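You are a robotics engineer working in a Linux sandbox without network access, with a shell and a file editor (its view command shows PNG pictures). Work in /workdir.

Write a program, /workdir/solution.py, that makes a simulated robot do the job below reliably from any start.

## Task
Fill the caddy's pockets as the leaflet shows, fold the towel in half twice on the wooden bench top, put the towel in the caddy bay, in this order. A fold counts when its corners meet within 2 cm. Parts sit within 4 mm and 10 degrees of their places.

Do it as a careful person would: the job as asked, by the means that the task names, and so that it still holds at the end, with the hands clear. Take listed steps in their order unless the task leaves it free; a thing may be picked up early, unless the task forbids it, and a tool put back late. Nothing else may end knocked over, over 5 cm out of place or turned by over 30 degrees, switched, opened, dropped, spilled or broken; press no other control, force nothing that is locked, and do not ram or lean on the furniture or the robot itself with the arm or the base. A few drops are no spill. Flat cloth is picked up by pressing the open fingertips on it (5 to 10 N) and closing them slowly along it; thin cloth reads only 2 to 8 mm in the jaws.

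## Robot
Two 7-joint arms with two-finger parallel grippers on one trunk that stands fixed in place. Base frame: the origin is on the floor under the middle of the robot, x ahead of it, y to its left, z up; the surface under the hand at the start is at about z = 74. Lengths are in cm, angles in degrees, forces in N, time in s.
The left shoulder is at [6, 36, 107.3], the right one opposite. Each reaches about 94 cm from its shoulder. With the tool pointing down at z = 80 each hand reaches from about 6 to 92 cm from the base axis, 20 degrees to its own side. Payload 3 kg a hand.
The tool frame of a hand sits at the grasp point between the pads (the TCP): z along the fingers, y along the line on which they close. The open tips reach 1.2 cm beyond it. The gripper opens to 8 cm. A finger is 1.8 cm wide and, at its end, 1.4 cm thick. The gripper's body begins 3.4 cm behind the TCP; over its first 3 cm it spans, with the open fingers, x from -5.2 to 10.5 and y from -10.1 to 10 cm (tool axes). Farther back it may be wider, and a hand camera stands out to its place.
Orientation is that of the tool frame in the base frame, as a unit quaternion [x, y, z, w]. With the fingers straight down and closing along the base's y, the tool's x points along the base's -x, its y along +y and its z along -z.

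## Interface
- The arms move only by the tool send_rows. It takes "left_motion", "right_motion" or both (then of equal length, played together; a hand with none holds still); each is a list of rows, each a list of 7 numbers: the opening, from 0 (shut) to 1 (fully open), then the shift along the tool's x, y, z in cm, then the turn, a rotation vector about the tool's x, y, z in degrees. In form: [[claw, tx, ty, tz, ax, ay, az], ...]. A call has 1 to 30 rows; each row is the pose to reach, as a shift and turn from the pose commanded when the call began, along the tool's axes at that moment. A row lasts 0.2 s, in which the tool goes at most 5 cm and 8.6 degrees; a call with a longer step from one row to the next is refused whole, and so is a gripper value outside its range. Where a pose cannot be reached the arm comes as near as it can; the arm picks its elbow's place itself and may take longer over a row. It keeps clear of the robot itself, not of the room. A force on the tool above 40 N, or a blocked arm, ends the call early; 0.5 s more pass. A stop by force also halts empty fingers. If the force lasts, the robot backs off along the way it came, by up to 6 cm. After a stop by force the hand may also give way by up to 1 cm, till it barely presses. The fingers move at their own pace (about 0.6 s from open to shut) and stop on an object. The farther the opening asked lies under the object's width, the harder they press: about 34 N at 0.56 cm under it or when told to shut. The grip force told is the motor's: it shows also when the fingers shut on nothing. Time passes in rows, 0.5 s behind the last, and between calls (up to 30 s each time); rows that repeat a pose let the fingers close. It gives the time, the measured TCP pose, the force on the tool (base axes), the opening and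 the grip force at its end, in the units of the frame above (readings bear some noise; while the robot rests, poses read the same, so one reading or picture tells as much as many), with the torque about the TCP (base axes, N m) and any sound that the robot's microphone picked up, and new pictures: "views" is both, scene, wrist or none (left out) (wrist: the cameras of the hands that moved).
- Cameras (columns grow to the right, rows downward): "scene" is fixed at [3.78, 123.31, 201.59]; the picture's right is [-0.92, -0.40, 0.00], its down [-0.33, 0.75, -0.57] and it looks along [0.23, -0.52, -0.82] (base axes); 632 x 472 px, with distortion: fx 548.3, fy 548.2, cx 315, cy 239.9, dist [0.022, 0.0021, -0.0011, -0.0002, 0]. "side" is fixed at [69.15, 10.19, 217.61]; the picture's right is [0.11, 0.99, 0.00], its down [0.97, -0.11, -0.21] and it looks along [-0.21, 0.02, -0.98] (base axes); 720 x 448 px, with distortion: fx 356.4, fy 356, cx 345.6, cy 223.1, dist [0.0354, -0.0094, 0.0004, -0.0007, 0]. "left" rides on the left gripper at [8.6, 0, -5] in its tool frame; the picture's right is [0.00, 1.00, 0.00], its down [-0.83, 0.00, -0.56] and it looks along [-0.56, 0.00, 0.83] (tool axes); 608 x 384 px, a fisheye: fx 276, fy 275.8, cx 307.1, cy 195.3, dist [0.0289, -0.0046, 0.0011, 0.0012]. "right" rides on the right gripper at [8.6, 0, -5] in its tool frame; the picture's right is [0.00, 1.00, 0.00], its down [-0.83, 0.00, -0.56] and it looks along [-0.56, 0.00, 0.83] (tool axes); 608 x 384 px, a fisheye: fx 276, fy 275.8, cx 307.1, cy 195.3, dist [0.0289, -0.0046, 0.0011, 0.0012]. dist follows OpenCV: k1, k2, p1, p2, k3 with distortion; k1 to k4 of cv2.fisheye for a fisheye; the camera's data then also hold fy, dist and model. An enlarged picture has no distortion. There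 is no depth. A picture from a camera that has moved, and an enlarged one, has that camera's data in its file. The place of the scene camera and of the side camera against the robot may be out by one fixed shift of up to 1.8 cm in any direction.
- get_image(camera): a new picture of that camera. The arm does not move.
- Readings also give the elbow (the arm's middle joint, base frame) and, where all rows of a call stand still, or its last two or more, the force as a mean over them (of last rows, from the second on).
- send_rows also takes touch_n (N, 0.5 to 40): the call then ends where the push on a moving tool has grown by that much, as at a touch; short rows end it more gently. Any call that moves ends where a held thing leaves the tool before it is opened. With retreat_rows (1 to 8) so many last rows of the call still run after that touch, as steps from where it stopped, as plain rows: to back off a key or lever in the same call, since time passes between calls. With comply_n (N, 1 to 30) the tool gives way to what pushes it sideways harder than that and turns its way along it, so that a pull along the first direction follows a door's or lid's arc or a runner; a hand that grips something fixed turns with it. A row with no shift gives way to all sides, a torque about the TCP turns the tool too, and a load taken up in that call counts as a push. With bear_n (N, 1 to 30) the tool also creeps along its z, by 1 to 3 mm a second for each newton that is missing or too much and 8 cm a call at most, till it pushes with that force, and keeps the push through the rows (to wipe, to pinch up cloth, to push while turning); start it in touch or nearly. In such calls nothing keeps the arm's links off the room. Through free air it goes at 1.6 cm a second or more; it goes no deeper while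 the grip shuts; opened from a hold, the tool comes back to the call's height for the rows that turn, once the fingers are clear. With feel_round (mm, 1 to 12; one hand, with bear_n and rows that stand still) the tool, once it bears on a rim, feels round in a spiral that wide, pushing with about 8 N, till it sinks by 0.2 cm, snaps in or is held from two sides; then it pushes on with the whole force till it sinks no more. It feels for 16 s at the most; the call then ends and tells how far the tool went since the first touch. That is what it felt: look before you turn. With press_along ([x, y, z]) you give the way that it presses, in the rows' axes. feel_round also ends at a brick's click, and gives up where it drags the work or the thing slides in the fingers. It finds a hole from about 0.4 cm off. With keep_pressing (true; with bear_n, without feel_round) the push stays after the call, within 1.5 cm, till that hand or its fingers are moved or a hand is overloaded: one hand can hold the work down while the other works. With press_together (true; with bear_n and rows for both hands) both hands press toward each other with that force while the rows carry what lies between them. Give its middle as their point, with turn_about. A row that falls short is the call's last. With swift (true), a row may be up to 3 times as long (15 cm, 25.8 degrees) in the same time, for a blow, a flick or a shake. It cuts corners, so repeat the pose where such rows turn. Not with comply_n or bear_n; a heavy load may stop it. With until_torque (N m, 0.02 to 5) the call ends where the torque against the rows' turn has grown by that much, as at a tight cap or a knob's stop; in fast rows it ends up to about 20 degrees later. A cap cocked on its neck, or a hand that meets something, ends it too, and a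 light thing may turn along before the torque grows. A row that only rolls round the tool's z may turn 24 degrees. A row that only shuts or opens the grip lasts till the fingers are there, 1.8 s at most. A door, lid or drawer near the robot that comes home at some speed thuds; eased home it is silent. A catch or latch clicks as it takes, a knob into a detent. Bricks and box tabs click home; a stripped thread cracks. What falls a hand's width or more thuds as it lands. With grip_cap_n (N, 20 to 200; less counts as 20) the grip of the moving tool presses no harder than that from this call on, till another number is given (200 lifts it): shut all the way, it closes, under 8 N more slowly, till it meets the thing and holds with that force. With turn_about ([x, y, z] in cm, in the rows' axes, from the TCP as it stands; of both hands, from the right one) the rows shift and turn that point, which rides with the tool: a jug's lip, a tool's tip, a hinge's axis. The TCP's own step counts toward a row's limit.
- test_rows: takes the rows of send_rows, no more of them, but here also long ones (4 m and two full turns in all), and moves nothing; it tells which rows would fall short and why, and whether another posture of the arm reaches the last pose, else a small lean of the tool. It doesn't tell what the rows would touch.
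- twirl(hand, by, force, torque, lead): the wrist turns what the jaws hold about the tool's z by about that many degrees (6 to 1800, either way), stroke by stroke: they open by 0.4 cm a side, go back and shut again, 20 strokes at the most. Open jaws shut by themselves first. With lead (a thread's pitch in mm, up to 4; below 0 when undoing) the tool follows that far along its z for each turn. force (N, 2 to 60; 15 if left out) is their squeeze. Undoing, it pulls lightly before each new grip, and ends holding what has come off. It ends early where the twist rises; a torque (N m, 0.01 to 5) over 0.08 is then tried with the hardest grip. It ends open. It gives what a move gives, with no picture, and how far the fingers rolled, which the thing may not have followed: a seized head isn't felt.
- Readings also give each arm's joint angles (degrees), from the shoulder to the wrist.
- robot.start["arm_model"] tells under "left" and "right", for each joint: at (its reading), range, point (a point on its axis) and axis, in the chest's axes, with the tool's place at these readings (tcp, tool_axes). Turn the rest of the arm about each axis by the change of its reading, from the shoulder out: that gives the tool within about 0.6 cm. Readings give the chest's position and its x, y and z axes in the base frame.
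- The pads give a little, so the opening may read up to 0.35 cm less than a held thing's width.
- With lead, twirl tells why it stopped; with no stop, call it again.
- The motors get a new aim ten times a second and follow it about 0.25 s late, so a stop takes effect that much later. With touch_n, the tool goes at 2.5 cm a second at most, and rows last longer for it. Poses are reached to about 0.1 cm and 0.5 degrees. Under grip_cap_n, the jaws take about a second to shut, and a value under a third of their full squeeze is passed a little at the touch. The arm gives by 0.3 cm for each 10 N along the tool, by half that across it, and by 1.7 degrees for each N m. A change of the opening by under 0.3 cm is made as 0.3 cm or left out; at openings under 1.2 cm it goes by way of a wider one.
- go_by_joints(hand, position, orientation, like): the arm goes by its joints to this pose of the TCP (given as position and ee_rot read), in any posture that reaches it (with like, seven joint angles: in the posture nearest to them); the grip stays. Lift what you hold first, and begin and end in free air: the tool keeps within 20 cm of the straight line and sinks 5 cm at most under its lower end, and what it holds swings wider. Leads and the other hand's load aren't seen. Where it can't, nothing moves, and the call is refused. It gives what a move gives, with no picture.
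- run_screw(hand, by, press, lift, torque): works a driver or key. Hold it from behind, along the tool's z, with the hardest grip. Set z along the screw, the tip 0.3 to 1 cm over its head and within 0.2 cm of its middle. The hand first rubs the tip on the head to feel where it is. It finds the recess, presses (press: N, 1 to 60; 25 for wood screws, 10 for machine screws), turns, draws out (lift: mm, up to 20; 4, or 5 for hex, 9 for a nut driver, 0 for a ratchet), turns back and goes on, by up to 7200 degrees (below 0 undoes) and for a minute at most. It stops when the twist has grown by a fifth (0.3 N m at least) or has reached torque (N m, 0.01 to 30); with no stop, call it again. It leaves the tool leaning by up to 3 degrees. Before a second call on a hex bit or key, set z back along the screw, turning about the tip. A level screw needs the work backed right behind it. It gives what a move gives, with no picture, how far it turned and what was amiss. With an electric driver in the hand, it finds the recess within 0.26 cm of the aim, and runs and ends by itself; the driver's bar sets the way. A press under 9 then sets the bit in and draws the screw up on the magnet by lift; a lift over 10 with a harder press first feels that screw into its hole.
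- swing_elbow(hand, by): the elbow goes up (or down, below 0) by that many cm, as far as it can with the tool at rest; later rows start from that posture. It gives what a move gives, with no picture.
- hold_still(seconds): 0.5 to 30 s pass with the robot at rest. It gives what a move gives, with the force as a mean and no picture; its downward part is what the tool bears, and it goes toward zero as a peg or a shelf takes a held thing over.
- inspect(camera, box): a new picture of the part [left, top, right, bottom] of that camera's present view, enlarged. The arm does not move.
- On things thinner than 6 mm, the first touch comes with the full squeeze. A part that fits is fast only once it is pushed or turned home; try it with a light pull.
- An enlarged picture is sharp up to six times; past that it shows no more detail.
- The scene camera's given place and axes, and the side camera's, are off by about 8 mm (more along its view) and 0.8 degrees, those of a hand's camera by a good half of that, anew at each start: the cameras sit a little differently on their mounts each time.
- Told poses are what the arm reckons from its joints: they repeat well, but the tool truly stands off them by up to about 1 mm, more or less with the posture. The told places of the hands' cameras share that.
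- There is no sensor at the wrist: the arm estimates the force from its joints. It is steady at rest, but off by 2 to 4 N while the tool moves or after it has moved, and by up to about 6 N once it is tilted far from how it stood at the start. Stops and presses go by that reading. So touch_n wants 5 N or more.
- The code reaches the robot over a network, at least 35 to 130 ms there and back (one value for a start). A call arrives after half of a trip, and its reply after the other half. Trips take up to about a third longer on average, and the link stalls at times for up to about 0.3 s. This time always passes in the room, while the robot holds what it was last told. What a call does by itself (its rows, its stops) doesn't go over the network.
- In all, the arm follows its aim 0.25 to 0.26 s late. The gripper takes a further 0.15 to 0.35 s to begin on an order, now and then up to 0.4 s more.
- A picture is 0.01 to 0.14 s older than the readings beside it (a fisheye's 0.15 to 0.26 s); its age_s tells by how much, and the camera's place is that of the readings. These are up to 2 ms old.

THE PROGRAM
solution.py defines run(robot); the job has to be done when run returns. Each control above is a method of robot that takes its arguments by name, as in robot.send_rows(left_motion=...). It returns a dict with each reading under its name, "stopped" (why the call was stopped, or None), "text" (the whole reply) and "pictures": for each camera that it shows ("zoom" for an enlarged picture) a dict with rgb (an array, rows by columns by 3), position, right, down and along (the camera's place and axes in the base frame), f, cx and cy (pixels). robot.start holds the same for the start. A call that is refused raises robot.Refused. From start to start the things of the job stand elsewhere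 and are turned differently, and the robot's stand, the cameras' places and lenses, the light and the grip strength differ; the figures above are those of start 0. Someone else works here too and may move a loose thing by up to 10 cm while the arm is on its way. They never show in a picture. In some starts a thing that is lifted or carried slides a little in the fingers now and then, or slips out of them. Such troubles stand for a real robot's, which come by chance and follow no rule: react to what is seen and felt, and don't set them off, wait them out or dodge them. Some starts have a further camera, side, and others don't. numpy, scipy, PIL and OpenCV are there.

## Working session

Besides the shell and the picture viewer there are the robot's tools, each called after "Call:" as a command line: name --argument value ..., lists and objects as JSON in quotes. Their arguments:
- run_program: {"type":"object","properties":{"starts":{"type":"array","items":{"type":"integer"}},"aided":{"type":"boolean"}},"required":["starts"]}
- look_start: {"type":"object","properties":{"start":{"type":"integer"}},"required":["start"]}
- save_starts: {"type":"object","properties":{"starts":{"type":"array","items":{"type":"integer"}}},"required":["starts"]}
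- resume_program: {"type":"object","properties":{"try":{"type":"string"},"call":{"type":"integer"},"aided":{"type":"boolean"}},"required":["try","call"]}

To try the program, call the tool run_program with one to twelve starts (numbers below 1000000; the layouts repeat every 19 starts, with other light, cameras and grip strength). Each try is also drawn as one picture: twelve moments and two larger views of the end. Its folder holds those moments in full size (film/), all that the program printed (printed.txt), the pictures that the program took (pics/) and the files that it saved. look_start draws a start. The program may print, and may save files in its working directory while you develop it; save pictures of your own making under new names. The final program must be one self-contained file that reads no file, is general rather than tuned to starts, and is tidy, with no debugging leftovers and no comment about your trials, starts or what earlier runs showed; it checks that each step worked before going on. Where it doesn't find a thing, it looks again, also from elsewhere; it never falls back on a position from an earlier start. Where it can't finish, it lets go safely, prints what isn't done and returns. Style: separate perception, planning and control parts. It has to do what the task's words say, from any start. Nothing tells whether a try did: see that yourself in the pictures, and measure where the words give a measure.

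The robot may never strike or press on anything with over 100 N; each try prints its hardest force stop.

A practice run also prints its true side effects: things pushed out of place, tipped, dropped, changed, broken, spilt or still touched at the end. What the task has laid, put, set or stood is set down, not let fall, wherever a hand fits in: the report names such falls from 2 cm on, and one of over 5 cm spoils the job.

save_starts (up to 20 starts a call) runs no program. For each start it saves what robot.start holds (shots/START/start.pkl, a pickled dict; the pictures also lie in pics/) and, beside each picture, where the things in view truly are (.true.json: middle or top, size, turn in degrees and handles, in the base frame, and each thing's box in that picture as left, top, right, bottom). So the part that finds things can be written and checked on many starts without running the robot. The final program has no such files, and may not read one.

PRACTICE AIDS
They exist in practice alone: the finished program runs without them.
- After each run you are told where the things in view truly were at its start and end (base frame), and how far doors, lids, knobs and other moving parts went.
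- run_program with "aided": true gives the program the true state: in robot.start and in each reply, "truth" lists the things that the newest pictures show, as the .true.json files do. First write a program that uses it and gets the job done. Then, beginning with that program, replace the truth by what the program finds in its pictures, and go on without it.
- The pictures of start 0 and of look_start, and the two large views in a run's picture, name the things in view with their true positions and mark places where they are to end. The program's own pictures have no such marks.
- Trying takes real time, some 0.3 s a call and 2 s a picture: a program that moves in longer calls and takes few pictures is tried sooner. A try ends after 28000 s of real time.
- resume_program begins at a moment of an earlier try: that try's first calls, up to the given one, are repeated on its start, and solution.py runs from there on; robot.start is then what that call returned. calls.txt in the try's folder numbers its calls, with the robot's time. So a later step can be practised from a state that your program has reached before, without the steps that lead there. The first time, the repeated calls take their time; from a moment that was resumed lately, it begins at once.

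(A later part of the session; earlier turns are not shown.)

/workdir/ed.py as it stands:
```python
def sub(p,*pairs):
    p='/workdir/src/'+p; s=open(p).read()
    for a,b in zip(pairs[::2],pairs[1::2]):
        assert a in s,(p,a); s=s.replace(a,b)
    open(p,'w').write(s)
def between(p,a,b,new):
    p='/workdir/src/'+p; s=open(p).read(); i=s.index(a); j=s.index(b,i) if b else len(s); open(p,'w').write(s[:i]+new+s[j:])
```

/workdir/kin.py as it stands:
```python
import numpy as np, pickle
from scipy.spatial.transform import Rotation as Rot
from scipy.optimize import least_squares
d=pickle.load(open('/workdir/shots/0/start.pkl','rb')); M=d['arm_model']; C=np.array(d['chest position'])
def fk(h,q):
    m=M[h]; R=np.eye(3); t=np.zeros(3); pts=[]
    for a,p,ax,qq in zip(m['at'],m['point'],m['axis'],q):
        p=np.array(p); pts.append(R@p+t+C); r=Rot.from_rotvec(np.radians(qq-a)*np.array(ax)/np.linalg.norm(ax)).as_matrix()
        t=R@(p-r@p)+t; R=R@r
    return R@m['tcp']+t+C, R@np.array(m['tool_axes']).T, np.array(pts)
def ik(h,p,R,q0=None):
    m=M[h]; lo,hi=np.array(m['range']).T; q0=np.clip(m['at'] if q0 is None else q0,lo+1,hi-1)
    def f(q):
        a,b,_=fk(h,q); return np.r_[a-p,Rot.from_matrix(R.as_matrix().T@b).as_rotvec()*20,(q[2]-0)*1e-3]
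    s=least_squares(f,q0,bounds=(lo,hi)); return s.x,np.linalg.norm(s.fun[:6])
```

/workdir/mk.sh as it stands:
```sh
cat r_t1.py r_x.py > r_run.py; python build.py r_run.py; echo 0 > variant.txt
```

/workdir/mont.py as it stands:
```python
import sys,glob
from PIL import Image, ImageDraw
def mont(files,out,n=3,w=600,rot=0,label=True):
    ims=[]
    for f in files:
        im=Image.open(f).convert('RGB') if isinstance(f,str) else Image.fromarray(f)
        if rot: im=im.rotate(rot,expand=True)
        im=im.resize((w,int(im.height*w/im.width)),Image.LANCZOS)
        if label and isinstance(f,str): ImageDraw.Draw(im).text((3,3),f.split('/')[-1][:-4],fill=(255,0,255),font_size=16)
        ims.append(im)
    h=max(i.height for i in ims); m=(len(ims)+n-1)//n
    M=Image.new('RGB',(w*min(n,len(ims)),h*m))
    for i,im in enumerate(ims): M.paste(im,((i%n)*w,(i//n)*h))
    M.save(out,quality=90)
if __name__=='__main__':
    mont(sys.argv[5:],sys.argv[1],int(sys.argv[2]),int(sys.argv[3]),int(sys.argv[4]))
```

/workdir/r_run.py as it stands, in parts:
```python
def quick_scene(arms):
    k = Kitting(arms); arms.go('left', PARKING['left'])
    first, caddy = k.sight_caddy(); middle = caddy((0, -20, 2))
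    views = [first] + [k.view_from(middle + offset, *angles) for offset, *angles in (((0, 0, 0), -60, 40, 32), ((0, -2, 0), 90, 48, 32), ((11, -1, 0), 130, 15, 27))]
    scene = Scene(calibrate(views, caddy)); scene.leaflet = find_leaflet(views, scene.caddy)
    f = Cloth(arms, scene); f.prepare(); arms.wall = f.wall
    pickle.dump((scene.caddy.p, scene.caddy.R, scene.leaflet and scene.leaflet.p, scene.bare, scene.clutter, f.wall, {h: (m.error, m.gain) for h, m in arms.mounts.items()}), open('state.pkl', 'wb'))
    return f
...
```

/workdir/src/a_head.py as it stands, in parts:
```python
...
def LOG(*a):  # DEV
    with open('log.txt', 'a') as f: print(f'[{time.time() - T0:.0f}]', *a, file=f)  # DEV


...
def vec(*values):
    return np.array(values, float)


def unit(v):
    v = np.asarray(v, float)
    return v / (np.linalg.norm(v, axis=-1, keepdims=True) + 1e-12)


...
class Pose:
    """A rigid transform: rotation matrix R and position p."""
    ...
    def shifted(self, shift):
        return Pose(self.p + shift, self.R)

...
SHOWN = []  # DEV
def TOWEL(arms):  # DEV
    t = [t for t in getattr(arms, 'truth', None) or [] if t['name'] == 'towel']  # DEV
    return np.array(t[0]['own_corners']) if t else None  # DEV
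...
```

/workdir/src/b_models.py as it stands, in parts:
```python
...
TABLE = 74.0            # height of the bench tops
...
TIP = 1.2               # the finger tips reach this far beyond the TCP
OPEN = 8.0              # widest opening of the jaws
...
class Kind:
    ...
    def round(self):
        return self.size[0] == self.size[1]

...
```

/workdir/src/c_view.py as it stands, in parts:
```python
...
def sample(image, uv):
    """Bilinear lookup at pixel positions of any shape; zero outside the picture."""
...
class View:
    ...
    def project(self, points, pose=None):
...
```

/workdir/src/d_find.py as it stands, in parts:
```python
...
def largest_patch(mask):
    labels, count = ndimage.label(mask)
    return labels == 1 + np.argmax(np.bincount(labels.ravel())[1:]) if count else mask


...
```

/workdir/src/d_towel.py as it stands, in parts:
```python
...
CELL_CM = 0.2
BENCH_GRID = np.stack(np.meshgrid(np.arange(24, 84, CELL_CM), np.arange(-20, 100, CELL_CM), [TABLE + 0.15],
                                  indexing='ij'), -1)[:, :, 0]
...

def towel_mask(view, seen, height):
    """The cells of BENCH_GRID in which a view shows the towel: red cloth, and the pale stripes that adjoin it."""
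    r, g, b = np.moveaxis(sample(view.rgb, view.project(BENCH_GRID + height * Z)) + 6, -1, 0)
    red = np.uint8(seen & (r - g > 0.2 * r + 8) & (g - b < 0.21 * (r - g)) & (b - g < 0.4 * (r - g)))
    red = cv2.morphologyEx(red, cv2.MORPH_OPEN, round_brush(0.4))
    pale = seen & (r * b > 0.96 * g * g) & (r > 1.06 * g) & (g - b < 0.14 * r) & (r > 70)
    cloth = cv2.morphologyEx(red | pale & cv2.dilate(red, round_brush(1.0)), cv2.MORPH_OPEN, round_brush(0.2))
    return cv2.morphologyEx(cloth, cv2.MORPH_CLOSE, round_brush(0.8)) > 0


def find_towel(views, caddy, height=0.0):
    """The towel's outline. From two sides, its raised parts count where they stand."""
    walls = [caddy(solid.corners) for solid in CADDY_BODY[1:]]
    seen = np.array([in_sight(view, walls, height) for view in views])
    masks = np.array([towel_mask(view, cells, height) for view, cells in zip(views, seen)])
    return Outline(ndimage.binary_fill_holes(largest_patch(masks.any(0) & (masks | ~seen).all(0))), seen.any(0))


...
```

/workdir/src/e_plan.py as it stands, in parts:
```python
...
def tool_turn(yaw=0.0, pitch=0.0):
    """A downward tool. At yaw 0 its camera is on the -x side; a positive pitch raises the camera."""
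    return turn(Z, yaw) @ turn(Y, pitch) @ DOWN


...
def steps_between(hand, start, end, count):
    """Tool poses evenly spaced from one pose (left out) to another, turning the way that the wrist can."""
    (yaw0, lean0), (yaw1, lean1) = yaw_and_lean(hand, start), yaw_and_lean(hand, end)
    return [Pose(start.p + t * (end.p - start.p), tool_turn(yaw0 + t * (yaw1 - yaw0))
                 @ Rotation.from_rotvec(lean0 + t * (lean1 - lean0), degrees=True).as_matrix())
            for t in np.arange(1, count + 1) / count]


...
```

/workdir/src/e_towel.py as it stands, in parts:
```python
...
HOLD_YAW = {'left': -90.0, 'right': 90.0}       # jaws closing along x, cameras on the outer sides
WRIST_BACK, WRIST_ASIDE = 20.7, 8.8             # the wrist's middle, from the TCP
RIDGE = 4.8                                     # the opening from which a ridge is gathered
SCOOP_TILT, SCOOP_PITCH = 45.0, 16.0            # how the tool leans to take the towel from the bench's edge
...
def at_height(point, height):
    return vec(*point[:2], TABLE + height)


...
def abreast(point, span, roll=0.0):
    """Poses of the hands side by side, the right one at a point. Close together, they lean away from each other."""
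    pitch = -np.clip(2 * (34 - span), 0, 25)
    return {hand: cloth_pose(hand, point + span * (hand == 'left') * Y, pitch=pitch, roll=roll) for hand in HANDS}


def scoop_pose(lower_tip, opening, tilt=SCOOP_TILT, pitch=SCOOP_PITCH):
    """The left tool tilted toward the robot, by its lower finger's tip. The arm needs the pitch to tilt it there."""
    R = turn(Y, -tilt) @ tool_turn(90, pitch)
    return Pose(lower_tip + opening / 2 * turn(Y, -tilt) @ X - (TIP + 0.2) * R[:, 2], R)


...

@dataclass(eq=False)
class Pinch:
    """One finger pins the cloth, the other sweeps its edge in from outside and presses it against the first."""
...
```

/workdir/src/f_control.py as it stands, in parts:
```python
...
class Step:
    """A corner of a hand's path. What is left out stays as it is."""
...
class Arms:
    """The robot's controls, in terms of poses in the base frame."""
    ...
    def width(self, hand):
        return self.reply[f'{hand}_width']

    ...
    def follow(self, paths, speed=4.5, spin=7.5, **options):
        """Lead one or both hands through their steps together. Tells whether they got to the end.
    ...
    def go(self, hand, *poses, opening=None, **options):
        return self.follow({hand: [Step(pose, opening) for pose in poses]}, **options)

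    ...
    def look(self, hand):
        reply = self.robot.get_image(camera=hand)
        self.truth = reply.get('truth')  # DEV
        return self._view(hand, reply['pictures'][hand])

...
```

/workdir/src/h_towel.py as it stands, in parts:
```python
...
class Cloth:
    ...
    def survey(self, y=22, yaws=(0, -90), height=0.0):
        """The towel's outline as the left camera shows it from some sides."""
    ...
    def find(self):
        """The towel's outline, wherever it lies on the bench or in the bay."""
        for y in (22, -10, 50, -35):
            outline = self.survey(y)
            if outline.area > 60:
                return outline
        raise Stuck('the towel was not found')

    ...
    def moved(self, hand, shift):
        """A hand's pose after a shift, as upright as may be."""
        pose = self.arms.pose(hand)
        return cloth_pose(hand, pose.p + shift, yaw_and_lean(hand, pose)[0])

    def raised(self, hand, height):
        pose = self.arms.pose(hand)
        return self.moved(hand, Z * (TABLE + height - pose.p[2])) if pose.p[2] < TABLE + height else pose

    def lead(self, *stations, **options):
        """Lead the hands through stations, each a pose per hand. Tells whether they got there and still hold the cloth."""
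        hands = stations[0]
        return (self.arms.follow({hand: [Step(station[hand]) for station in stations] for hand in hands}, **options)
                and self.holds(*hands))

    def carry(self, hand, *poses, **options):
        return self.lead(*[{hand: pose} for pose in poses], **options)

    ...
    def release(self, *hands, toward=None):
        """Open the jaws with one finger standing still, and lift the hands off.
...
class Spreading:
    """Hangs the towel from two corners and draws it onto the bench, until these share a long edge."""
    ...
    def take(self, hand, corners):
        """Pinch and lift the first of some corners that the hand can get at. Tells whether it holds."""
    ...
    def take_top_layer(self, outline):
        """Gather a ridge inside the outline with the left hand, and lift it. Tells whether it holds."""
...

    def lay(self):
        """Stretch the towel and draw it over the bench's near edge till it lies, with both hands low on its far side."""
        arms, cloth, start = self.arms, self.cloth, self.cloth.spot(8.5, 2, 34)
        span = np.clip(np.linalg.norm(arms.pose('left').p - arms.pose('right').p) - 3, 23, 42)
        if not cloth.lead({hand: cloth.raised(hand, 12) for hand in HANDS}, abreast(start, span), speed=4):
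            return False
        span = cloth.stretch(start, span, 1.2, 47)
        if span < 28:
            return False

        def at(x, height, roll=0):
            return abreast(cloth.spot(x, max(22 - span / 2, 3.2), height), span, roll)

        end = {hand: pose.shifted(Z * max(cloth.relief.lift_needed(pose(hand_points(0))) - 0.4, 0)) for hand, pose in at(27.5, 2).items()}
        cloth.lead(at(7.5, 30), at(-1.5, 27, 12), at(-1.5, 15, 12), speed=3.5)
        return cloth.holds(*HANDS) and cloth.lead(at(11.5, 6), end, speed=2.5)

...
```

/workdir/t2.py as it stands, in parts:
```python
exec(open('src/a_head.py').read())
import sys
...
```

View /workdir/runs/094_start66/film.png

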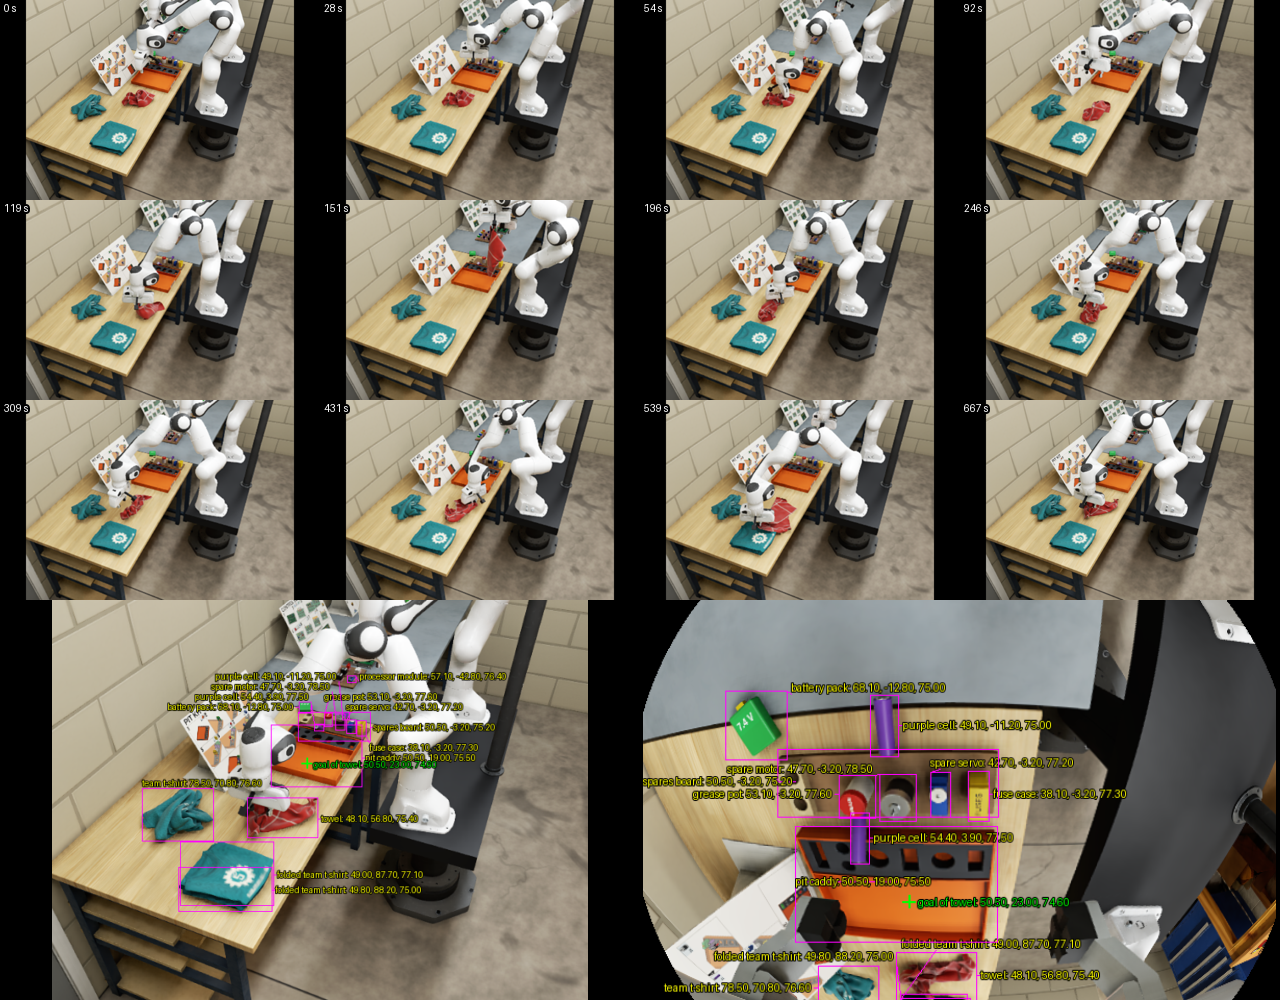

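```bash
cd /workdir; cat > t27.py <<'E'
exec(open('dev.py').read())
import kin
def chain(h, poses, q=None):
    for name,P in poses:
        if q is None: q,e=kin.ik(h,P.p,Rotation.from_matrix(P.R)); last=P
        else:
            for S in steps_between(h,last,P,6): q,e=kin.ik(h,S.p,Rotation.from_matrix(S.R),q)
            last=P
        pts=kin.fk(h,q)[2]
        print(h,name,'err %.1f'%e,q.round(0),'elbow',pts[3].round(0),'wrist',pts[5].round(0))
for x0,y0 in ((44,12),(44,22)):
  for h,s in (('right',-1),('left',1)):
    for yaw in (90,60):
        print('---',x0,y0,yaw)
        Yw=-s*yaw; R=tool_turn(Yw,-100); p=vec(x0,y0,102)
        chain(h,[('park',Pose((40,s*40,106),tool_turn(-s*90))),('look',Pose(p-22*R[:,2]*(1,1,0)+8*Z,tool_turn(Yw,-70))),('stand',Pose(p-12*R[:,2],R)),('take',Pose(p,R)),
          ('abreast',Pose((x0,y0+s*18,126),tool_turn(-s*90,-20))),('hold',Pose((x0,y0,148),tool_turn(Yw,-60)))])
E
python t27.py
```

```text
--- 44 12 90
right park err 0.0 [ -7. -37.  -0. 155.  -0.  62. -97.] elbow [ -6. -35. 138.] wrist [ 31. -39. 127.]
right look err 0.0 [  16.  -20.    0.  149.   83.   66. -125.] elbow [  3. -37. 140.] wrist [ 37. -27. 122.]
right stand err 0.0 [  22.   12.    0.  144.  114.   91. -159.] elbow [ 20. -30. 136.] wrist [ 41. -22. 104.]
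right take err 0.0 [  37.   16.    0.  133.  128.   81. -156.] elbow [ 19. -26. 135.] wrist [ 40. -10. 106.]
right abreast err 0.0 [ 32. -20.   0. 116.  18.  74. -61.] elbow [  3. -38. 140.] wrist [ 36. -17. 144.]
right hold err 0.0 [ 42.  -6.   0.  86.  47.  61. -57.] elbow [ 10. -33. 140.] wrist [ 37.  -8. 154.]
--- 44 12 60
right park err 0.0 [ -7. -37.  -0. 155.  -0.  62. -97.] elbow [ -6. -35. 138.] wrist [ 31. -39. 127.]
right look err 0.0 [  50.  -42.    0.  163.  139.   14. -143.] elbow [ -4. -48. 136.] wrist [ 20. -19. 124.]
right stand err 0.0 [  43.    0.   -0.  162.  163.   83. -175.] elbow [ 12. -30. 139.] wrist [ 26. -17. 105.]
right take err 0.0 [   4.   15.   44.  140.  164.   70. -182.] elbow [ 19. -29. 136.] wrist [ 33.  -7. 107.]
right abreast err 0.0 [ 32. -20.   0. 116.  18.  74. -61.] elbow [  3. -38. 140.] wrist [ 36. -17. 144.]
right hold err 0.0 [ 51. -12.   0.  98.  14.  35. -16.] elbow [  7. -35. 140.] wrist [ 31.  -6. 151.]
--- 44 12 90
left park err 0.0 [ -7. -37.  -0. 155.  -0.  62. -97.] elbow [ -6.  35. 138.] wrist [ 31.  39. 127.]
left look err 0.0 [ -25.  -15.   -0.  143.   59.   96. -134.] elbow [  6.  36. 140.] wrist [ 38.  51. 123.]
left stand err 0.0 [ -15.   11.    0.  147.   79.  105. -158.] elbow [ 19.  40. 137.] wrist [ 41.  46. 104.]
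left take err 0.0 [   4.    5.    0.  150.   97.   98. -156.] elbow [ 17.  35. 138.] wrist [ 40.  34. 106.]
left abreast err 0.0 [ -2. -31.   0. 123.  20.  89. -92.] elbow [ -3.  36. 139.] wrist [ 35.  37. 146.]
left hold err 0.0 [  9. -24.  -0. 101.  59.  89. -74.] elbow [  1.  37. 139.] wrist [ 36.  31. 156.]
--- 44 12 60
left park err 0.0 [ -7. -37.  -0. 155.  -0.  62. -97.] elbow [ -6.  35. 138.] wrist [ 31.  39. 127.]
left look err 1.2 [ -90.  -83.   39.  174.   90.  142. -123.] elbow [ 11.   5. 117.] wrist [ 19.  44. 122.]
left stand err 0.2 [  62.  -55.  -87.  174.   90.   45. -174.] elbow [  1.  62. 126.] wrist [ 27.  41. 105.]
left take err 0.0 [  14.   -7.    0.  166.  135.   85. -165.] elbow [ 10.  35. 140.] wrist [ 31.  30. 107.]
left abreast err 0.0 [ -2. -31.   0. 123.  20.  89. -92.] elbow [ -3.  36. 139.] wrist [ 35.  37. 146.]
left hold err 0.0 [ 22. -37.   0. 115.  40.  55. -47.] elbow [ -5.  41. 138.] wrist [ 28.  27. 153.]
--- 44 22 90
right park err 0.0 [ -7. -37.  -0. 155.  -0.  62. -97.] elbow [ -6. -35. 138.] wrist [ 31. -39. 127.]
right look err 0.0 [  31.  -13.   -0.  142.   93.   54. -125.] elbow [  7. -35. 140.] wrist [ 37. -17. 122.]
right stand err 0.0 [  35.   18.    0.  135.  126.   84. -158.] elbow [ 20. -26. 135.] wrist [ 41. -12. 104.]
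right take err 0.0 [  47.   25.    0.  119.  135.   74. -155.] elbow [ 20. -21. 133.] wrist [ 40.   0. 106.]
right abreast err 0.0 [ 42. -10.   0. 107.  16.  70. -52.] elbow [  8. -34. 140.] wrist [ 37.  -8. 144.]
right hold err 0.0 [ 50.   8.   0.  70.  42.  57. -49.] elbow [ 14. -26. 137.] wrist [ 37.   1. 153.]
--- 44 22 60
right park err 0.0 [ -7. -37.  -0. 155.  -0.  62. -97.] elbow [ -6. -35. 138.] wrist [ 31. -39. 127.]
right look err 0.0 [  53.  -24.    3.  148.  164.   14. -164.] elbow [  2. -40. 139.] wrist [ 23. -10. 125.]
right stand err 0.0 [ 154.  -40. -107.  146.  159.   68. -209.] elbow [ 29. -39. 130.] wrist [ 31.  -9. 104.]
right take err 2.7 [ 164.  -52. -108.  124.  155.   52. -209.] elbow [ 34. -36. 125.] wrist [ 39.  -1. 107.]
right abreast err 12.7 [ 125.  -20.  -68.  104.  164.  -33. -207.] elbow [ 17. -38. 138.] wrist [ 38.  -5. 142.]
right hold err 9.7 [ 164.  -19.  -83.   75.  130.  -30. -150.] elbow [ 17. -31. 138.] wrist [ 28.   2. 156.]
--- 44 22 90
left park err 0.0 [ -7. -37.  -0. 155.  -0.  62. -97.] elbow [ -6.  35. 138.] wrist [ 31.  39. 127.]
left look err 0.0 [ -38.   -6.   -0.  133.   50.  105. -139.] elbow [ 10.  39. 140.] wrist [ 38.  61. 123.]
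left stand err 0.0 [ -30.   15.    0.  140.   67.  111. -157.] elbow [ 20.  44. 136.] wrist [ 41.  56. 104.]
left take err 0.0 [ -13.    6.    0.  149.   83.  104. -155.] elbow [ 17.  39. 138.] wrist [ 40.  44. 106.]
left abreast err 0.0 [ -17.  -28.    0.  120.   19.   94. -106.] elbow [ -1.  34. 139.] wrist [ 36.  45. 146.]
left hold err 0.0 [ -9. -24.  -0.  99.  62. 105. -81.] elbow [  1.  35. 140.] wrist [ 35.  41. 157.]
--- 44 22 60
left park err 0.0 [ -7. -37.  -0. 155.  -0.  62. -97.] elbow [ -6.  35. 138.] wrist [ 31.  39. 127.]
left look err 0.0 [ -53.  -44.   -0.  167.   61.   98. -128.] elbow [ -4.  23. 136.] wrist [ 18.  53. 122.]
left stand err 0.0 [ -36.   -5.    0.  170.   87.  101. -164.] elbow [ 10.  39. 139.] wrist [ 25.  50. 105.]
left take err 0.0 [  -8.   -8.    0.  168.  114.   92. -161.] elbow [ 10.  37. 140.] wrist [ 31.  39. 107.]
left abreast err 0.0 [ -17.  -28.    0.  120.   19.   94. -106.] elbow [ -1.  34. 139.] wrist [ 36.  45. 146.]
left hold err 0.0 [  1. -40.   0. 115.  51.  72. -61.] elbow [ -8.  36. 137.] wrist [ 27.  36. 155.]
```

```bash
cd /workdir; cp -r src old/src_ctx13; cat > e1.py <<'E'
from ed import *
sub('d_towel.py', '''def towel_mask(view, seen, height):
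    """The cells of BENCH_GRID in which a view shows the towel: red cloth, and the pale stripes that adjoin it."""
    r, g, b = np.moveaxis(sample(view.rgb, view.project(BENCH_GRID + height * Z)) + 6, -1, 0)''',
'''def towel_mask(view, grid, seen):
    """The cells of a grid in which a view shows the towel: red cloth, and the pale stripes that adjoin it."""
    r, g, b = np.moveaxis(sample(view.rgb, view.project(grid)) + 6, -1, 0)''',
'towel_mask(view, cells, height) for', 'towel_mask(view, BENCH_GRID + height * Z, cells) for',
'''@dataclass(eq=False)
class Corner:''', '''def spot_tip(view, holder):
    """Where a view shows the lowest tip of the towel that hangs from a point, in the upright plane through that; or None."""
    down, aside = np.meshgrid(np.arange(4, 56, CELL_CM), np.arange(-18, 18, CELL_CM), indexing='ij')
    grid = holder - down[..., None] * Z + aside[..., None] * unit(np.cross(holder - view.pose.p, Z))
    mask = largest_patch(towel_mask(view, grid, sample(view.clear, view.project(grid)) > 0.5))
    if mask.sum() * CELL_CM ** 2 < 15:
        return None
    lowest = grid[mask][-1]
    return grid[mask & (np.linalg.norm(grid - lowest, axis=-1) < 2.6)].mean(0)


def meeting_point(eyes, spots):
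    """The point nearest to the lines of sight from some eyes to some spots, and how far it is off them."""
    across = np.eye(3) - np.einsum('ni,nj->nij', *[unit(np.subtract(spots, eyes))] * 2)
    point = np.linalg.solve(across.sum(0), np.einsum('nij,nj->i', across, eyes))
    return point, np.linalg.norm(np.einsum('nij,nj->ni', across, point - eyes), axis=1).max()


@dataclass(eq=False)
class Corner:''')
sub('e_towel.py', '''def scoop_pose(''', '''def sideways(hand, point, pitch):
    """A tool that points toward the other arm's side: level at a pitch of -90, with its camera underneath."""
    return Pose(point, tool_turn(1.08 * HOLD_YAW[hand], pitch))


def scoop_pose(''')
sub('h_towel.py', '''    def lay(self):''', '''    def locate_tip(self, hand, holder):
        """The hanging towel's lowest tip, as a hand's camera shows it from two sides; or None."""
        arms, eyes, spots = self.arms, [], []
        for aside in (7, -7, 0):
            pose = sideways(hand, at_height(holder, TIP_HEIGHT), -100)
            arms.follow({hand: [Step(pose @ Pose((0, aside, -12))), Step(rows=2)]})
            view = arms.look(hand)
            eyes.append(view.pose.p)
            spots.append(spot_tip(view, holder))
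            TIPSHOW(arms, view, spots[-1])  # DEV
            if spots[-1] is None:
                return None
        tip, miss = meeting_point(np.array(eyes), np.array(spots))
        LOG('tip', tip, 'miss %.2f' % miss, 'length %.1f' % np.linalg.norm(tip - holder), [np.round(c - tip, 1).tolist() for c in TOWEL(arms)] if TOWEL(arms) is not None else '')  # DEV
        return tip if np.linalg.norm((tip - holder)[:2]) < 14 else None

    def take_tip(self, hand, holder):
        """Let the towel hang from one hand, and take its lowest tip with the other. Returns their distance, or 0."""
        arms, cloth = self.arms, self.cloth
        top = cloth.spot(16, -4, TIP_HEIGHT + 45)
        lookout = sideways(hand, at_height(top, TIP_HEIGHT + 8), -70)
        lookout = lookout.shifted(-24 * unit(lookout.R[:, 2] * (1, 1, 0)))
        if not (cloth.carry(holder, cloth.raised(holder, 54), sideways(holder, top, -55), speed=3.5)
                and arms.follow({hand: [Step(lookout, OPEN), Step(rows=3)]})):
            return 0.0
        view = arms.look(hand)
        spot = spot_tip(view, top)
        TIPSHOW(arms, view, spot)  # DEV
        if spot is None or not cloth.carry(holder, sideways(holder, top + Z * (TABLE + TIP_HEIGHT - spot[2]), -55), speed=2):
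            return 0.0
        tip = self.locate_tip(hand, arms.pose(holder).p)
        if tip is None:
            return 0.0
        pose = sideways(hand, tip, -100)
        arms.go(hand, pose @ Pose((0, 0, -7)), pose @ Pose((0, 0, 0.2)), speed=2)
        TIPSHOW(arms, arms.look(hand), tip)  # DEV
        arms.follow({hand: [Step(opening=0.0, rows=5), Step(rows=2)]})
        TIPSHOW(arms, arms.look(hand), tip)  # DEV
        LOG('took tip', hand, arms.width(hand))  # DEV
        return np.linalg.norm(tip - arms.pose(holder).p)

    def lay(self):''')
sub('e_towel.py', 'RIDGE = 4.8 ', 'TIP_HEIGHT = 28.0                               # where the hanging towel\'s lowest tip is taken\nRIDGE = 4.8 ')
open('src/a_head.py','a').write('''def TIPSHOW(arms, view, spot):  # DEV
    im = np.clip(view.rgb, 0, 255).astype(np.uint8).copy(); C = TOWEL(arms); n = len(SHOWN); SHOWN.append(n)  # DEV
    if spot is not None: cv2.circle(im, tuple(int(v) for v in view.project(spot)), 4, (0, 255, 255), 1)  # DEV
    for i, c in enumerate(C if C is not None else []): cv2.putText(im, str(i + 1), tuple(int(v) for v in view.project(c) + (-4, 4)), 0, .5, (0, 200, 0), 2)  # DEV
    cv2.imwrite(f'o{n:02d}.png', im[:, 104:504, ::-1]); LOG(f'#{n}', arms.reply['time_s'], spot, None if C is None else C.tolist())  # DEV
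''')
E
python e1.py; grep -n "def largest_patch" -A8 src/*.py; cat > r_x.py <<'E'
def run(robot):
    arms = Arms(robot); cloth = quick_scene(arms); cloth.cap = 640
    s = Spreading(cloth)
    try:
        outline = cloth.find()
        if not (s.take('left', sorted(outline.corners, key=s.doubt)) or s.take_top_layer(outline)): return
        holder, hand = 'left', 'right'
        for n in range(3):
            L = s.take_tip(hand, holder)
            if not L: LOG('NO TIP'); break
            span = max(0.8 * L, 23)
            ok = cloth.lead(abreast(cloth.spot(16, -4 - span / 2, 56), span), speed=3); LOG('abreast', ok, arms.width('left'), arms.width('right'))
            if n >= 1 and L > 42.5 or n == 2: break
            arms.follow({holder: [Step(opening=OPEN, rows=3), Step(rows=2), Step(cloth.moved(holder, (12 if holder == 'left' else -12) * Y + 4 * Z))]})
            holder, hand = hand, holder
        s.lay(); cloth.release('left', toward=X); cloth.survey(26, yaws=(-90,))
    except Stuck as e: LOG('STUCK', e)
    except Exception: LOG(__import__('traceback').format_exc())
E
sh mk.sh
```

```text
src/d_find.py:108:def largest_patch(mask):
src/d_find.py-109-    labels, count = ndimage.label(mask)
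src/d_find.py-110-    return labels == 1 + np.argmax(np.bincount(labels.ravel())[1:]) if count else mask
src/d_find.py-111-
src/d_find.py-112-
src/d_find.py-113-def match_pattern(layers, angles, least):
src/d_find.py-114-    """The level pose at which some GROUND grids agree best with their patterns (functions of x and y), or None."""
src/d_find.py-115-    offsets = GROUND[:97, :97] - GROUND[48, 48]
src/d_find.py-116-    best, pose = least, None
2516 lines
```

Call:
run_program --starts '[57,58,65,66,74]' --aided true

```text
start 57: the program ran to its end; ended at 127 s after 67 calls; force stops 0; side effects: none; picture: runs/095_start57/film.png
truly, at the start (base frame, cm): spare servo middle [42.7, -13.2, 77.2], turned -90.0 degrees; grease pot middle [53.1, -10.1, 77.6], turned -118.0 degrees; fuse case middle [38.1, -13.2, 77.3], turned -90.0 degrees; spare motor middle [47.7, -13.2, 78.5], turned -90.0 degrees; purple cell middle [62.9, -11.0, 78.6], turned -90.0 degrees; purple cell middle [62.9, -15.4, 78.6], turned -90.0 degrees; battery pack middle [54.4, -23.1, 75.0], turned -175.0 degrees; towel middle [50.5, 39.5, 76.1], its own corners [[55.9, 37.6, 74.1], [53.2, 50.4, 75.6], [51.2, 48.2, 74.1], [39.9, 30.4, 74.1]], 25% lying open; wooden bench top top [67.5, 37.0, 74.0], turned 90.0 degrees; caddy bay top [50.5, 13.0, 74.6], turned -90.0 degrees; spares board middle [50.5, -13.2, 75.2], turned -90.0 degrees; pit caddy middle [50.5, 9.0, 75.5], turned -90.0 degrees; pit kit leaflet middle [80.0, 23.4, 87.3], turned -94.0 degrees; green fuse middle [73.9, -50.7, 76.7], turned -90.0 degrees; team t-shirt middle [78.5, 60.8, 76.6], its own corners (two of the hem, then the upper outer ends) [[84.0, 63.1, 74.6], [81.4, 58.5, 74.2], [77.6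, 64.2, 74.1], [78.6, 46.2, 74.7]], the middle of its top edge [74.5, 57.0, 74.2], 20% lying open; cube relay middle [62.7, -51.1, 76.9], turned -90.0 degrees
truly, at the end (base frame, cm): spare servo middle [42.7, -13.2, 77.2], turned -90.0 degrees; grease pot middle [53.1, -10.1, 77.6], turned -118.0 degrees; fuse case middle [38.1, -13.2, 77.3], turned -90.0 degrees; spare motor middle [47.7, -13.2, 78.5], turned -90.0 degrees; purple cell middle [62.9, -11.0, 78.6], turned -90.0 degrees; purple cell middle [62.9, -15.4, 78.6], turned -90.0 degrees; battery pack middle [54.4, -23.1, 75.0], turned -175.0 degrees; towel middle [47.1, 2.7, 77.8], its own corners [[46.4, -2.7, 76.9], [54.3, -6.4, 74.6], [50.2, -2.4, 76.8], [39.2, 11.4, 75.8]], 24% lying open; wooden bench top top [67.5, 37.0, 74.0], turned 90.0 degrees; caddy bay top [50.5, 13.0, 74.6], turned -90.0 degrees; folded team t-shirt middle [48.9, 77.7, 77.1], turned -89.0 degrees; folded team t-shirt middle [49.8, 78.2, 75.0], turned -91.0 degrees; pit caddy middle [50.5, 9.0, 75.5], turned -90.0 degrees; team t-shirt middle [78.5, 60.8, 76.6], its own corners (two of the hem, then the upper outer ends) [[84.0, 63.1, 74.6], [81.4, 58.5, 74.2], [77.6, 64.2, 74.1], [78.6, 46.2, 74.7]], the middle of its top edge [74.5, 57.0, 74.2], 20% lying open

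start 58: the program ran to its end; ended at 98 s after 52 calls; force stops 1, the hardest at 40 N; side effects: none; picture: runs/095_start58/film.png
truly, at the start (base frame, cm): spare servo middle [42.7, -13.2, 77.2], turned -90.0 degrees; grease pot middle [53.1, -13.2, 77.6], turned -90.0 degrees; fuse case middle [33.2, -6.3, 75.1], turned 42.0 degrees; spare motor middle [47.6, -10.3, 78.5], turned -105.0 degrees; purple cell middle [62.9, -11.0, 78.6], turned -90.0 degrees; purple cell middle [62.9, -15.4, 78.6], turned -90.0 degrees; battery pack middle [58.0, -13.2, 78.7], turned -90.0 degrees; towel middle [54.8, 45.4, 75.9], its own corners [[59.0, 45.1, 74.1], [61.9, 56.2, 74.1], [54.7, 58.2, 74.1], [41.8, 39.1, 74.1]], 31% lying open; wooden bench top top [67.5, 37.0, 74.0], turned 90.0 degrees; caddy bay top [50.5, 13.0, 74.6], turned -90.0 degrees; spares board middle [50.5, -13.2, 75.2], turned -90.0 degrees; pit caddy middle [50.5, 9.0, 75.5], turned -90.0 degrees; pit kit leaflet middle [79.9, 22.0, 87.3], turned -86.0 degrees
truly, at the end (base frame, cm): spare servo middle [42.7, -13.2, 77.2], turned -90.0 degrees; grease pot middle [53.1, -13.2, 77.6], turned -90.0 degrees; fuse case middle [33.2, -6.3, 75.1], turned 42.0 degrees; spare motor middle [47.6, -10.3, 78.5], turned -105.0 degrees; purple cell middle [62.9, -11.0, 78.6], turned -90.0 degrees; purple cell middle [62.9, -15.4, 78.6], turned -90.0 degrees; battery pack middle [58.0, -13.2, 78.7], turned -90.0 degrees; towel middle [46.7, 7.8, 77.1], its own corners [[46.8, 12.1, 76.3], [51.9, -4.7, 76.7], [49.3, 4.4, 76.8], [44.9, 14.7, 74.7]], 22% lying open; wooden bench top top [67.5, 37.0, 74.0], turned 90.0 degrees; caddy bay top [50.5, 13.0, 74.6], turned -90.0 degrees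; folded team t-shirt middle [48.9, 77.7, 77.1], turned -89.0 degrees; folded team t-shirt middle [49.8, 78.2, 75.0], turned -91.0 degrees; pit caddy middle [50.5, 9.0, 75.5], turned -90.0 degrees; team t-shirt middle [78.5, 60.8, 76.6], its own corners (two of the hem, then the upper outer ends) [[84.0, 63.1, 74.6], [81.4, 58.5, 74.2], [77.6, 64.2, 74.1], [78.6, 46.2, 74.7]], the middle of its top edge [74.5, 57.0, 74.2], 20% lying open

start 65: the program ran to its end; ended at 170 s after 97 calls; force stops 0; side effects: shop towel is still touched; picture: runs/095_start65/film.png
truly, at the start (base frame, cm): spare servo middle [42.7, -23.2, 77.2], turned -90.0 degrees; grease pot middle [53.1, -23.2, 77.6], turned -90.0 degrees; fuse case middle [38.1, -23.2, 77.3], turned -90.0 degrees; spare motor middle [47.7, -23.2, 78.5], turned -90.0 degrees; purple cell middle [62.9, -21.0, 78.6], turned -90.0 degrees; purple cell middle [53.6, -19.1, 78.6], turned 79.0 degrees; battery pack middle [59.0, -27.6, 78.7], turned 101.0 degrees; towel middle [52.0, 27.7, 76.4], its own corners [[56.3, 28.8, 74.1], [54.0, 37.5, 77.1], [54.2, 24.8, 80.7], [42.1, 21.7, 74.1]], 24% lying open; wooden bench top top [67.5, 27.0, 74.0], turned 90.0 degrees; caddy bay top [50.5, 2.9, 74.6], turned -90.0 degrees; spares board middle [50.5, -23.2, 75.2], turned -90.0 degrees; pit caddy middle [50.5, -1.0, 75.5], turned -90.0 degrees; pit kit leaflet middle [79.2, 14.2, 87.3], turned -90.0 degrees; team t-shirt middle [78.5, 50.8, 76.6], its own corners (two of the hem, then the upper outer ends) [[84.0, 53.1, 74.6], [81.4, 48.4, 74.2], [77.6, 54.2, 74.1], [78.7, 36.2, 74.7]], the middle of its top edge [74.5, 47.0, 74.2], 20% lying open
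truly, at the end (base frame, cm): spare servo middle [42.7, -23.2, 77.2], turned -90.0 degrees; grease pot middle [53.1, -23.2, 77.6], turned -90.0 degrees; fuse case middle [38.1, -23.2, 77.3], turned -90.0 degrees; spare motor middle [47.7, -23.2, 78.5], turned -90.0 degrees; purple cell middle [62.9, -21.0, 78.6], turned -90.0 degrees; purple cell middle [53.6, -19.1, 78.6], turned 79.0 degrees; battery pack middle [59.0, -27.6, 78.7], turned 101.0 degrees; towel middle [54.7, 39.7, 74.9], its own corners [[57.9, 62.0, 78.5], [45.2, 45.2, 74.1], [58.0, 15.7, 75.1], [39.7, 30.8, 74.2]], 48% lying open; wooden bench top top [67.5, 27.0, 74.0], turned 90.0 degrees; caddy bay top [50.5, 2.9, 74.6], turned -90.0 degrees; pit kit leaflet middle [79.2, 14.2, 87.3], turned -90.0 degrees; pit caddy middle [50.5, -1.0, 75.5], turned -90.0 degrees; folded team t-shirt middle [49.0, 67.7, 77.1], turned -89.0 degrees; folded team t-shirt middle [49.8, 68.2, 75.0], turned -91.0 degrees; spares board middle [50.5, -23.2, 75.2], turned -90.0 degrees; team t-shirt middle [78.5, 50.8, 76.6], its own corners (two of the hem, then the upper outer ends) [[84.0, 53.1, 74.6], [81.4, 48.4, 74.2], [77.6, 54.2, 74.1], [78.7, 36.2, 74.7]], the middle of its top edge [74.5, 47.0, 74.2], 20% lying open

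start 66: the program ran to its end; ended at 95 s after 51 calls; force stops 0; side effects: none; picture: runs/095_start66/film.png
truly, at the start (base frame, cm): spare servo middle [42.7, -3.2, 77.2], turned -90.0 degrees; grease pot middle [53.1, -3.2, 77.6], turned -90.0 degrees; fuse case middle [38.1, -3.2, 77.3], turned -90.0 degrees; spare motor middle [47.7, -3.2, 78.5], turned -90.0 degrees; purple cell middle [54.4, 3.9, 77.5], turned 73.0 degrees; purple cell middle [49.1, -11.2, 75.0], turned -1.0 degrees; battery pack middle [68.1, -12.8, 75.0], turned -156.0 degrees; towel middle [52.3, 48.5, 76.1], its own corners [[57.5, 46.5, 74.1], [57.4, 59.9, 77.2], [48.6, 55.7, 74.1], [42.9, 38.4, 74.1]], 27% lying open; wooden bench top top [67.5, 47.0, 74.0], turned 90.0 degrees; caddy bay top [50.5, 23.0, 74.6], turned -90.0 degrees; spares board middle [50.5, -3.2, 75.2], turned -90.0 degrees; pit caddy middle [50.5, 19.0, 75.5], turned -90.0 degrees; pit kit leaflet middle [79.4, 30.6, 87.3], turned -93.0 degrees
truly, at the end (base frame, cm): spare servo middle [42.7, -3.2, 77.2], turned -90.0 degrees; grease pot middle [53.1, -3.2, 77.6], turned -90.0 degrees; fuse case middle [38.1, -3.2, 77.3], turned -90.0 degrees; spare motor middle [47.7, -3.2, 78.5], turned -90.0 degrees; purple cell middle [54.4, 3.9, 77.5], turned 73.0 degrees; purple cell middle [49.1, -11.2, 75.0], turned -1.0 degrees; battery pack middle [68.1, -12.8, 75.0], turned -156.0 degrees; towel middle [47.9, 42.0, 76.0], its own corners [[50.8, 43.6, 74.1], [39.9, 39.8, 74.4], [47.7, 35.9, 74.1], [50.9, 32.0, 77.2]], 21% lying open; wooden bench top top [67.5, 47.0, 74.0], turned 90.0 degrees; caddy bay top [50.5, 23.0, 74.6], turned -90.0 degrees; folded team t-shirt middle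 [49.0, 87.7, 77.1], turned -89.0 degrees; folded team t-shirt middle [49.8, 88.2, 75.0], turned -91.0 degrees; team t-shirt middle [78.5, 70.8, 76.6], its own corners (two of the hem, then the upper outer ends) [[84.0, 73.1, 74.6], [81.4, 68.4, 74.2], [77.6, 74.2, 74.1], [78.7, 56.2, 74.7]], the middle of its top edge [74.5, 67.0, 74.2], 20% lying open

start 74: the program ran to its end; ended at 147 s after 82 calls; force stops 0; side effects: none; picture: runs/095_start74/film.png
truly, at the start (base frame, cm): spare servo middle [42.7, -13.2, 77.2], turned -90.0 degrees; grease pot middle [53.1, -13.2, 77.6], turned -90.0 degrees; fuse case middle [36.0, -10.1, 77.3], turned -146.0 degrees; spare motor middle [52.4, -23.8, 75.8], turned 178.0 degrees; purple cell middle [47.0, -12.0, 78.6], turned -175.0 degrees; purple cell middle [47.9, -21.5, 75.1], turned 1.0 degrees; battery pack middle [58.0, -13.2, 78.7], turned -90.0 degrees; towel middle [46.0, 39.6, 76.1], its own corners [[50.2, 39.3, 74.1], [50.5, 51.5, 74.1], [50.0, 38.8, 79.5], [38.3, 29.1, 74.1]], 26% lying open; wooden bench top top [67.5, 37.0, 74.0], turned 90.0 degrees; caddy bay top [50.5, 13.0, 74.6], turned -90.0 degrees; spares board middle [50.5, -13.2, 75.2], turned -90.0 degrees; pit caddy middle [50.5, 9.0, 75.5], turned -90.0 degrees; pit kit leaflet middle [78.4, 23.4, 87.3], turned -90.0 degrees; team t-shirt middle [78.5, 60.8, 76.6], its own corners (two of the hem, then the upper outer ends) [[84.0, 63.1, 74.6], [81.4, 58.5, 74.2], [77.6, 64.2, 74.1], [78.6, 46.2, 74.7]], the middle of its top edge [74.5, 57.0, 74.2], 20% lying open
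truly, at the end (base frame, cm): spare servo middle [42.7, -13.2, 77.2], turned -90.0 degrees; grease pot middle [53.1, -13.2, 77.6], turned -90.0 degrees; fuse case middle [36.0, -10.1, 77.3], turned -146.0 degrees; spare motor middle [52.4, -23.8, 75.8], turned 178.0 degrees; purple cell middle [47.0, -12.0, 78.6], turned -175.0 degrees; purple cell middle [47.9, -21.5, 75.1], turned 1.0 degrees; battery pack middle [58.0, -13.2, 78.7], turned -90.0 degrees; towel middle [40.0, 54.4, 76.0], its own corners [[36.0, 57.6, 74.1], [45.4, 48.4, 74.1], [40.1, 64.7, 74.1], [30.0, 63.3, 74.1]], 24% lying open; wooden bench top top [67.5, 37.0, 74.0], turned 90.0 degrees; caddy bay top [50.5, 13.0, 74.6], turned -90.0 degrees; folded team t-shirt middle [48.9, 77.7, 77.1], turned -89.0 degrees; folded team t-shirt middle [49.8, 78.2, 75.0], turned -91.0 degrees; pit caddy middle [50.5, 9.0, 75.5], turned -90.0 degrees; team t-shirt middle [78.5, 60.8, 76.6], its own corners (two of the hem, then the upper outer ends) [[84.0, 63.1, 74.6], [81.4, 58.5, 74.2], [77.6, 64.2, 74.1], [78.6, 46.2, 74.7]], the middle of its top edge [74.5, 57.0, 74.2], 20% lying open
```

```bash
cd /workdir; for s in 57 58 65 66 74; do echo == $s; grep -v "^\[[0-9]*\] \(#\|prepared\)" runs/095_start$s/log.txt | cut -c1-230; done; python mont.py v/m.png 7 270 180 runs/095_start57/o{02..14}.png runs/095_start58/o{02..08}.png  runs/095_start66/o{02..08}.png runs/095_start65/o{02..08}.png
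```

```text
== 57
[90] sweep left [39.97 30.7 ] yaw -59 lean 2 w0.27
[155] tip [ 47.64  19.02 101.76] miss 0.15 length 41.0 [[-1.4, -4.7, 8.6], [-0.6, 0.2, -1.2], [-2.1, 2.0, 16.4], [-1.4, -0.9, 40.3]]
[169] took tip right 0.19
[181] abreast True 0.27 0.19
[227] tip [ 44.63  25.88 100.13] miss 0.86 length 41.7 [[1.2, -6.4, 17.3], [1.9, -7.4, 40.4], [5.4, -8.7, 9.1], [-1.6, 0.9, 0.2]]
[245] took tip left 0.0
[255] abreast False 0.0 0.19
[268] NO TIP
== 58
[78]    52.4 stopped in row 8 (left hand): the force on the tool passed its limit at 40 N (the readings are from after the  l [44.38 40.41 75.27] F[-0.5 -0.7  0.9] w2.89 [[1.98, 0.34]]
[83] sweep left [41.82 39.2 ] yaw -65 lean 2 w0.27
[148] tip [ 44.09  13.59 101.08] miss 1.52 length 41.2 [[3.2, 3.0, 8.6], [-1.6, -1.9, -1.1], [-0.6, 7.6, 16.2], [2.3, 5.1, 39.9]]
[163] took tip right 0.16
[184] abreast True 0.27 0.16
[208]    87.5 stopped in row 3 (right hand): the held thing left the tool; the commanded pose is now the measured one r [ 46.38   5.1  132.45] F[ 0.   0.7 -1.3] w0.0 [[20.32, 46.54]]
[208] NO TIP
== 65
[96] sweep left [60.58 27.3 ] yaw -109 lean 2 w0.72
[180] tip [ 48.86   8.98 101.22] miss 0.13 length 29.2 [[-2.5, -1.4, 26.7], [-5.1, 3.3, 18.2], [-5.4, -8.2, -2.7], [1.2, 1.1, -0.2]]
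[204] took tip right 0.3
[217] abreast True 0.63 0.3
[277] tip [47.99 12.78 99.74] miss 1.06 length 34.1 [[1.2, -2.1, -0.3], [-2.2, -5.1, 1.6], [-1.5, -2.0, 30.3], [-1.6, -3.1, 33.5]]
[293] took tip left 0.18
[310] abreast True 0.18 0.3
[368] tip [ 42.72   5.33 100.71] miss 0.05 length 42.2 [[3.7, 3.0, 40.7], [4.1, 10.0, 22.9], [-1.0, 0.8, 0.1], [5.5, 9.0, 8.2]]
[387] took tip right 0.21
[401] abreast True 0.18 0.21
[458] stretched [(45.2, -0.2), (46.4, 0.2), (47.6, 0.3)] 14 0.18 0.21
== 66
[93] sweep left [54.36 39.17] yaw -136 lean 2 w1.14
[161] tip [ 41.33  28.61 103.01] miss 0.55 length 33.6 [[7.5, -0.5, 6.7], [0.3, -1.6, -3.0], [4.8, -2.9, 7.2], [-1.7, -2.9, 27.5]]
[166]    SHORT [[4.96, 0.17]] [<[ 41.3   28.81 103.05] yaw 97.2 z [-0.12  0.98  0.17]>] 0.1 | right_joint angles: [163.7, -94.8, -87.7, 112.4, 74.5, 6.2, -168.1] | right_elbow: [38.61, -36.9, 105.0] | right hand out of reach, appr
[175] took tip right 0.0
[181]    SHORT [[1.19, 2.9], [3.21, 9.41]] [<[ 46.5   42.65 130.  ] yaw 90.0 z [ 0.   -0.25 -0.97]>, <[ 46.5   15.75 130.  ] yaw -90.0 z [ 0.    0.25 -0.97]>] ow: [24.29, -32.7, 134.21] | right hand out of reach, approached as far
[181] abreast False 1.1 0.0
[189]    SHORT [[23.62, 31.97]] [<[ 46.5  29.2 147. ] yaw -82.8 z [-0.1   0.81 -0.57]>] t_joint angles: [163.6, -32.2, -92.7, 84.9, -22.8, 71.1, -23.6] | right_elbow: [24.8, -32.9, 133.79] | right hand out of reach, approached as 
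[189] NO TIP
[190]    SHORT [[28.08, 0.81], [27.46, 19.29]] [<[ 39.    70.02 108.  ] yaw 90.0 z [-0. -0. -1.]>, <[ 39.   35.2 108. ] yaw -89.9 z [ 0.04  0.08 -1.  ]>] 24.8, -32.9, 133.79] | right hand out of reach, approached as far as the arm
== 74
[87] sweep left [38.41 29.43] yaw -22 lean 2 w0.35
[155] tip [ 49.3   20.26 101.8 ] miss 0.20 length 41.7 [[-5.1, -6.3, 8.0], [-0.2, 0.2, -1.5], [-2.9, 0.4, 16.5], [-3.0, -2.0, 40.8]]
[173] took tip right 0.26
[186] abreast True 0.35 0.22
[234] tip [ 45.64  25.2  101.33] miss 1.71 length 39.8 [[3.7, -0.1, 18.3], [0.7, -6.1, 37.8], [2.4, -8.4, 6.3], [1.4, 2.6, -1.6]]
[254] took tip left 0.19
[265] abreast True 0.19 0.26
[314] tip [48.21 11.13 98.78] miss 1.60 length 42.7 [[-4.9, 7.8, 8.8], [-2.7, 0.9, 1.0], [1.1, 12.7, 24.1], [-0.6, 9.3, 41.5]]
[328] took tip right 0.0
[340] abreast False 0.19 0.0
```

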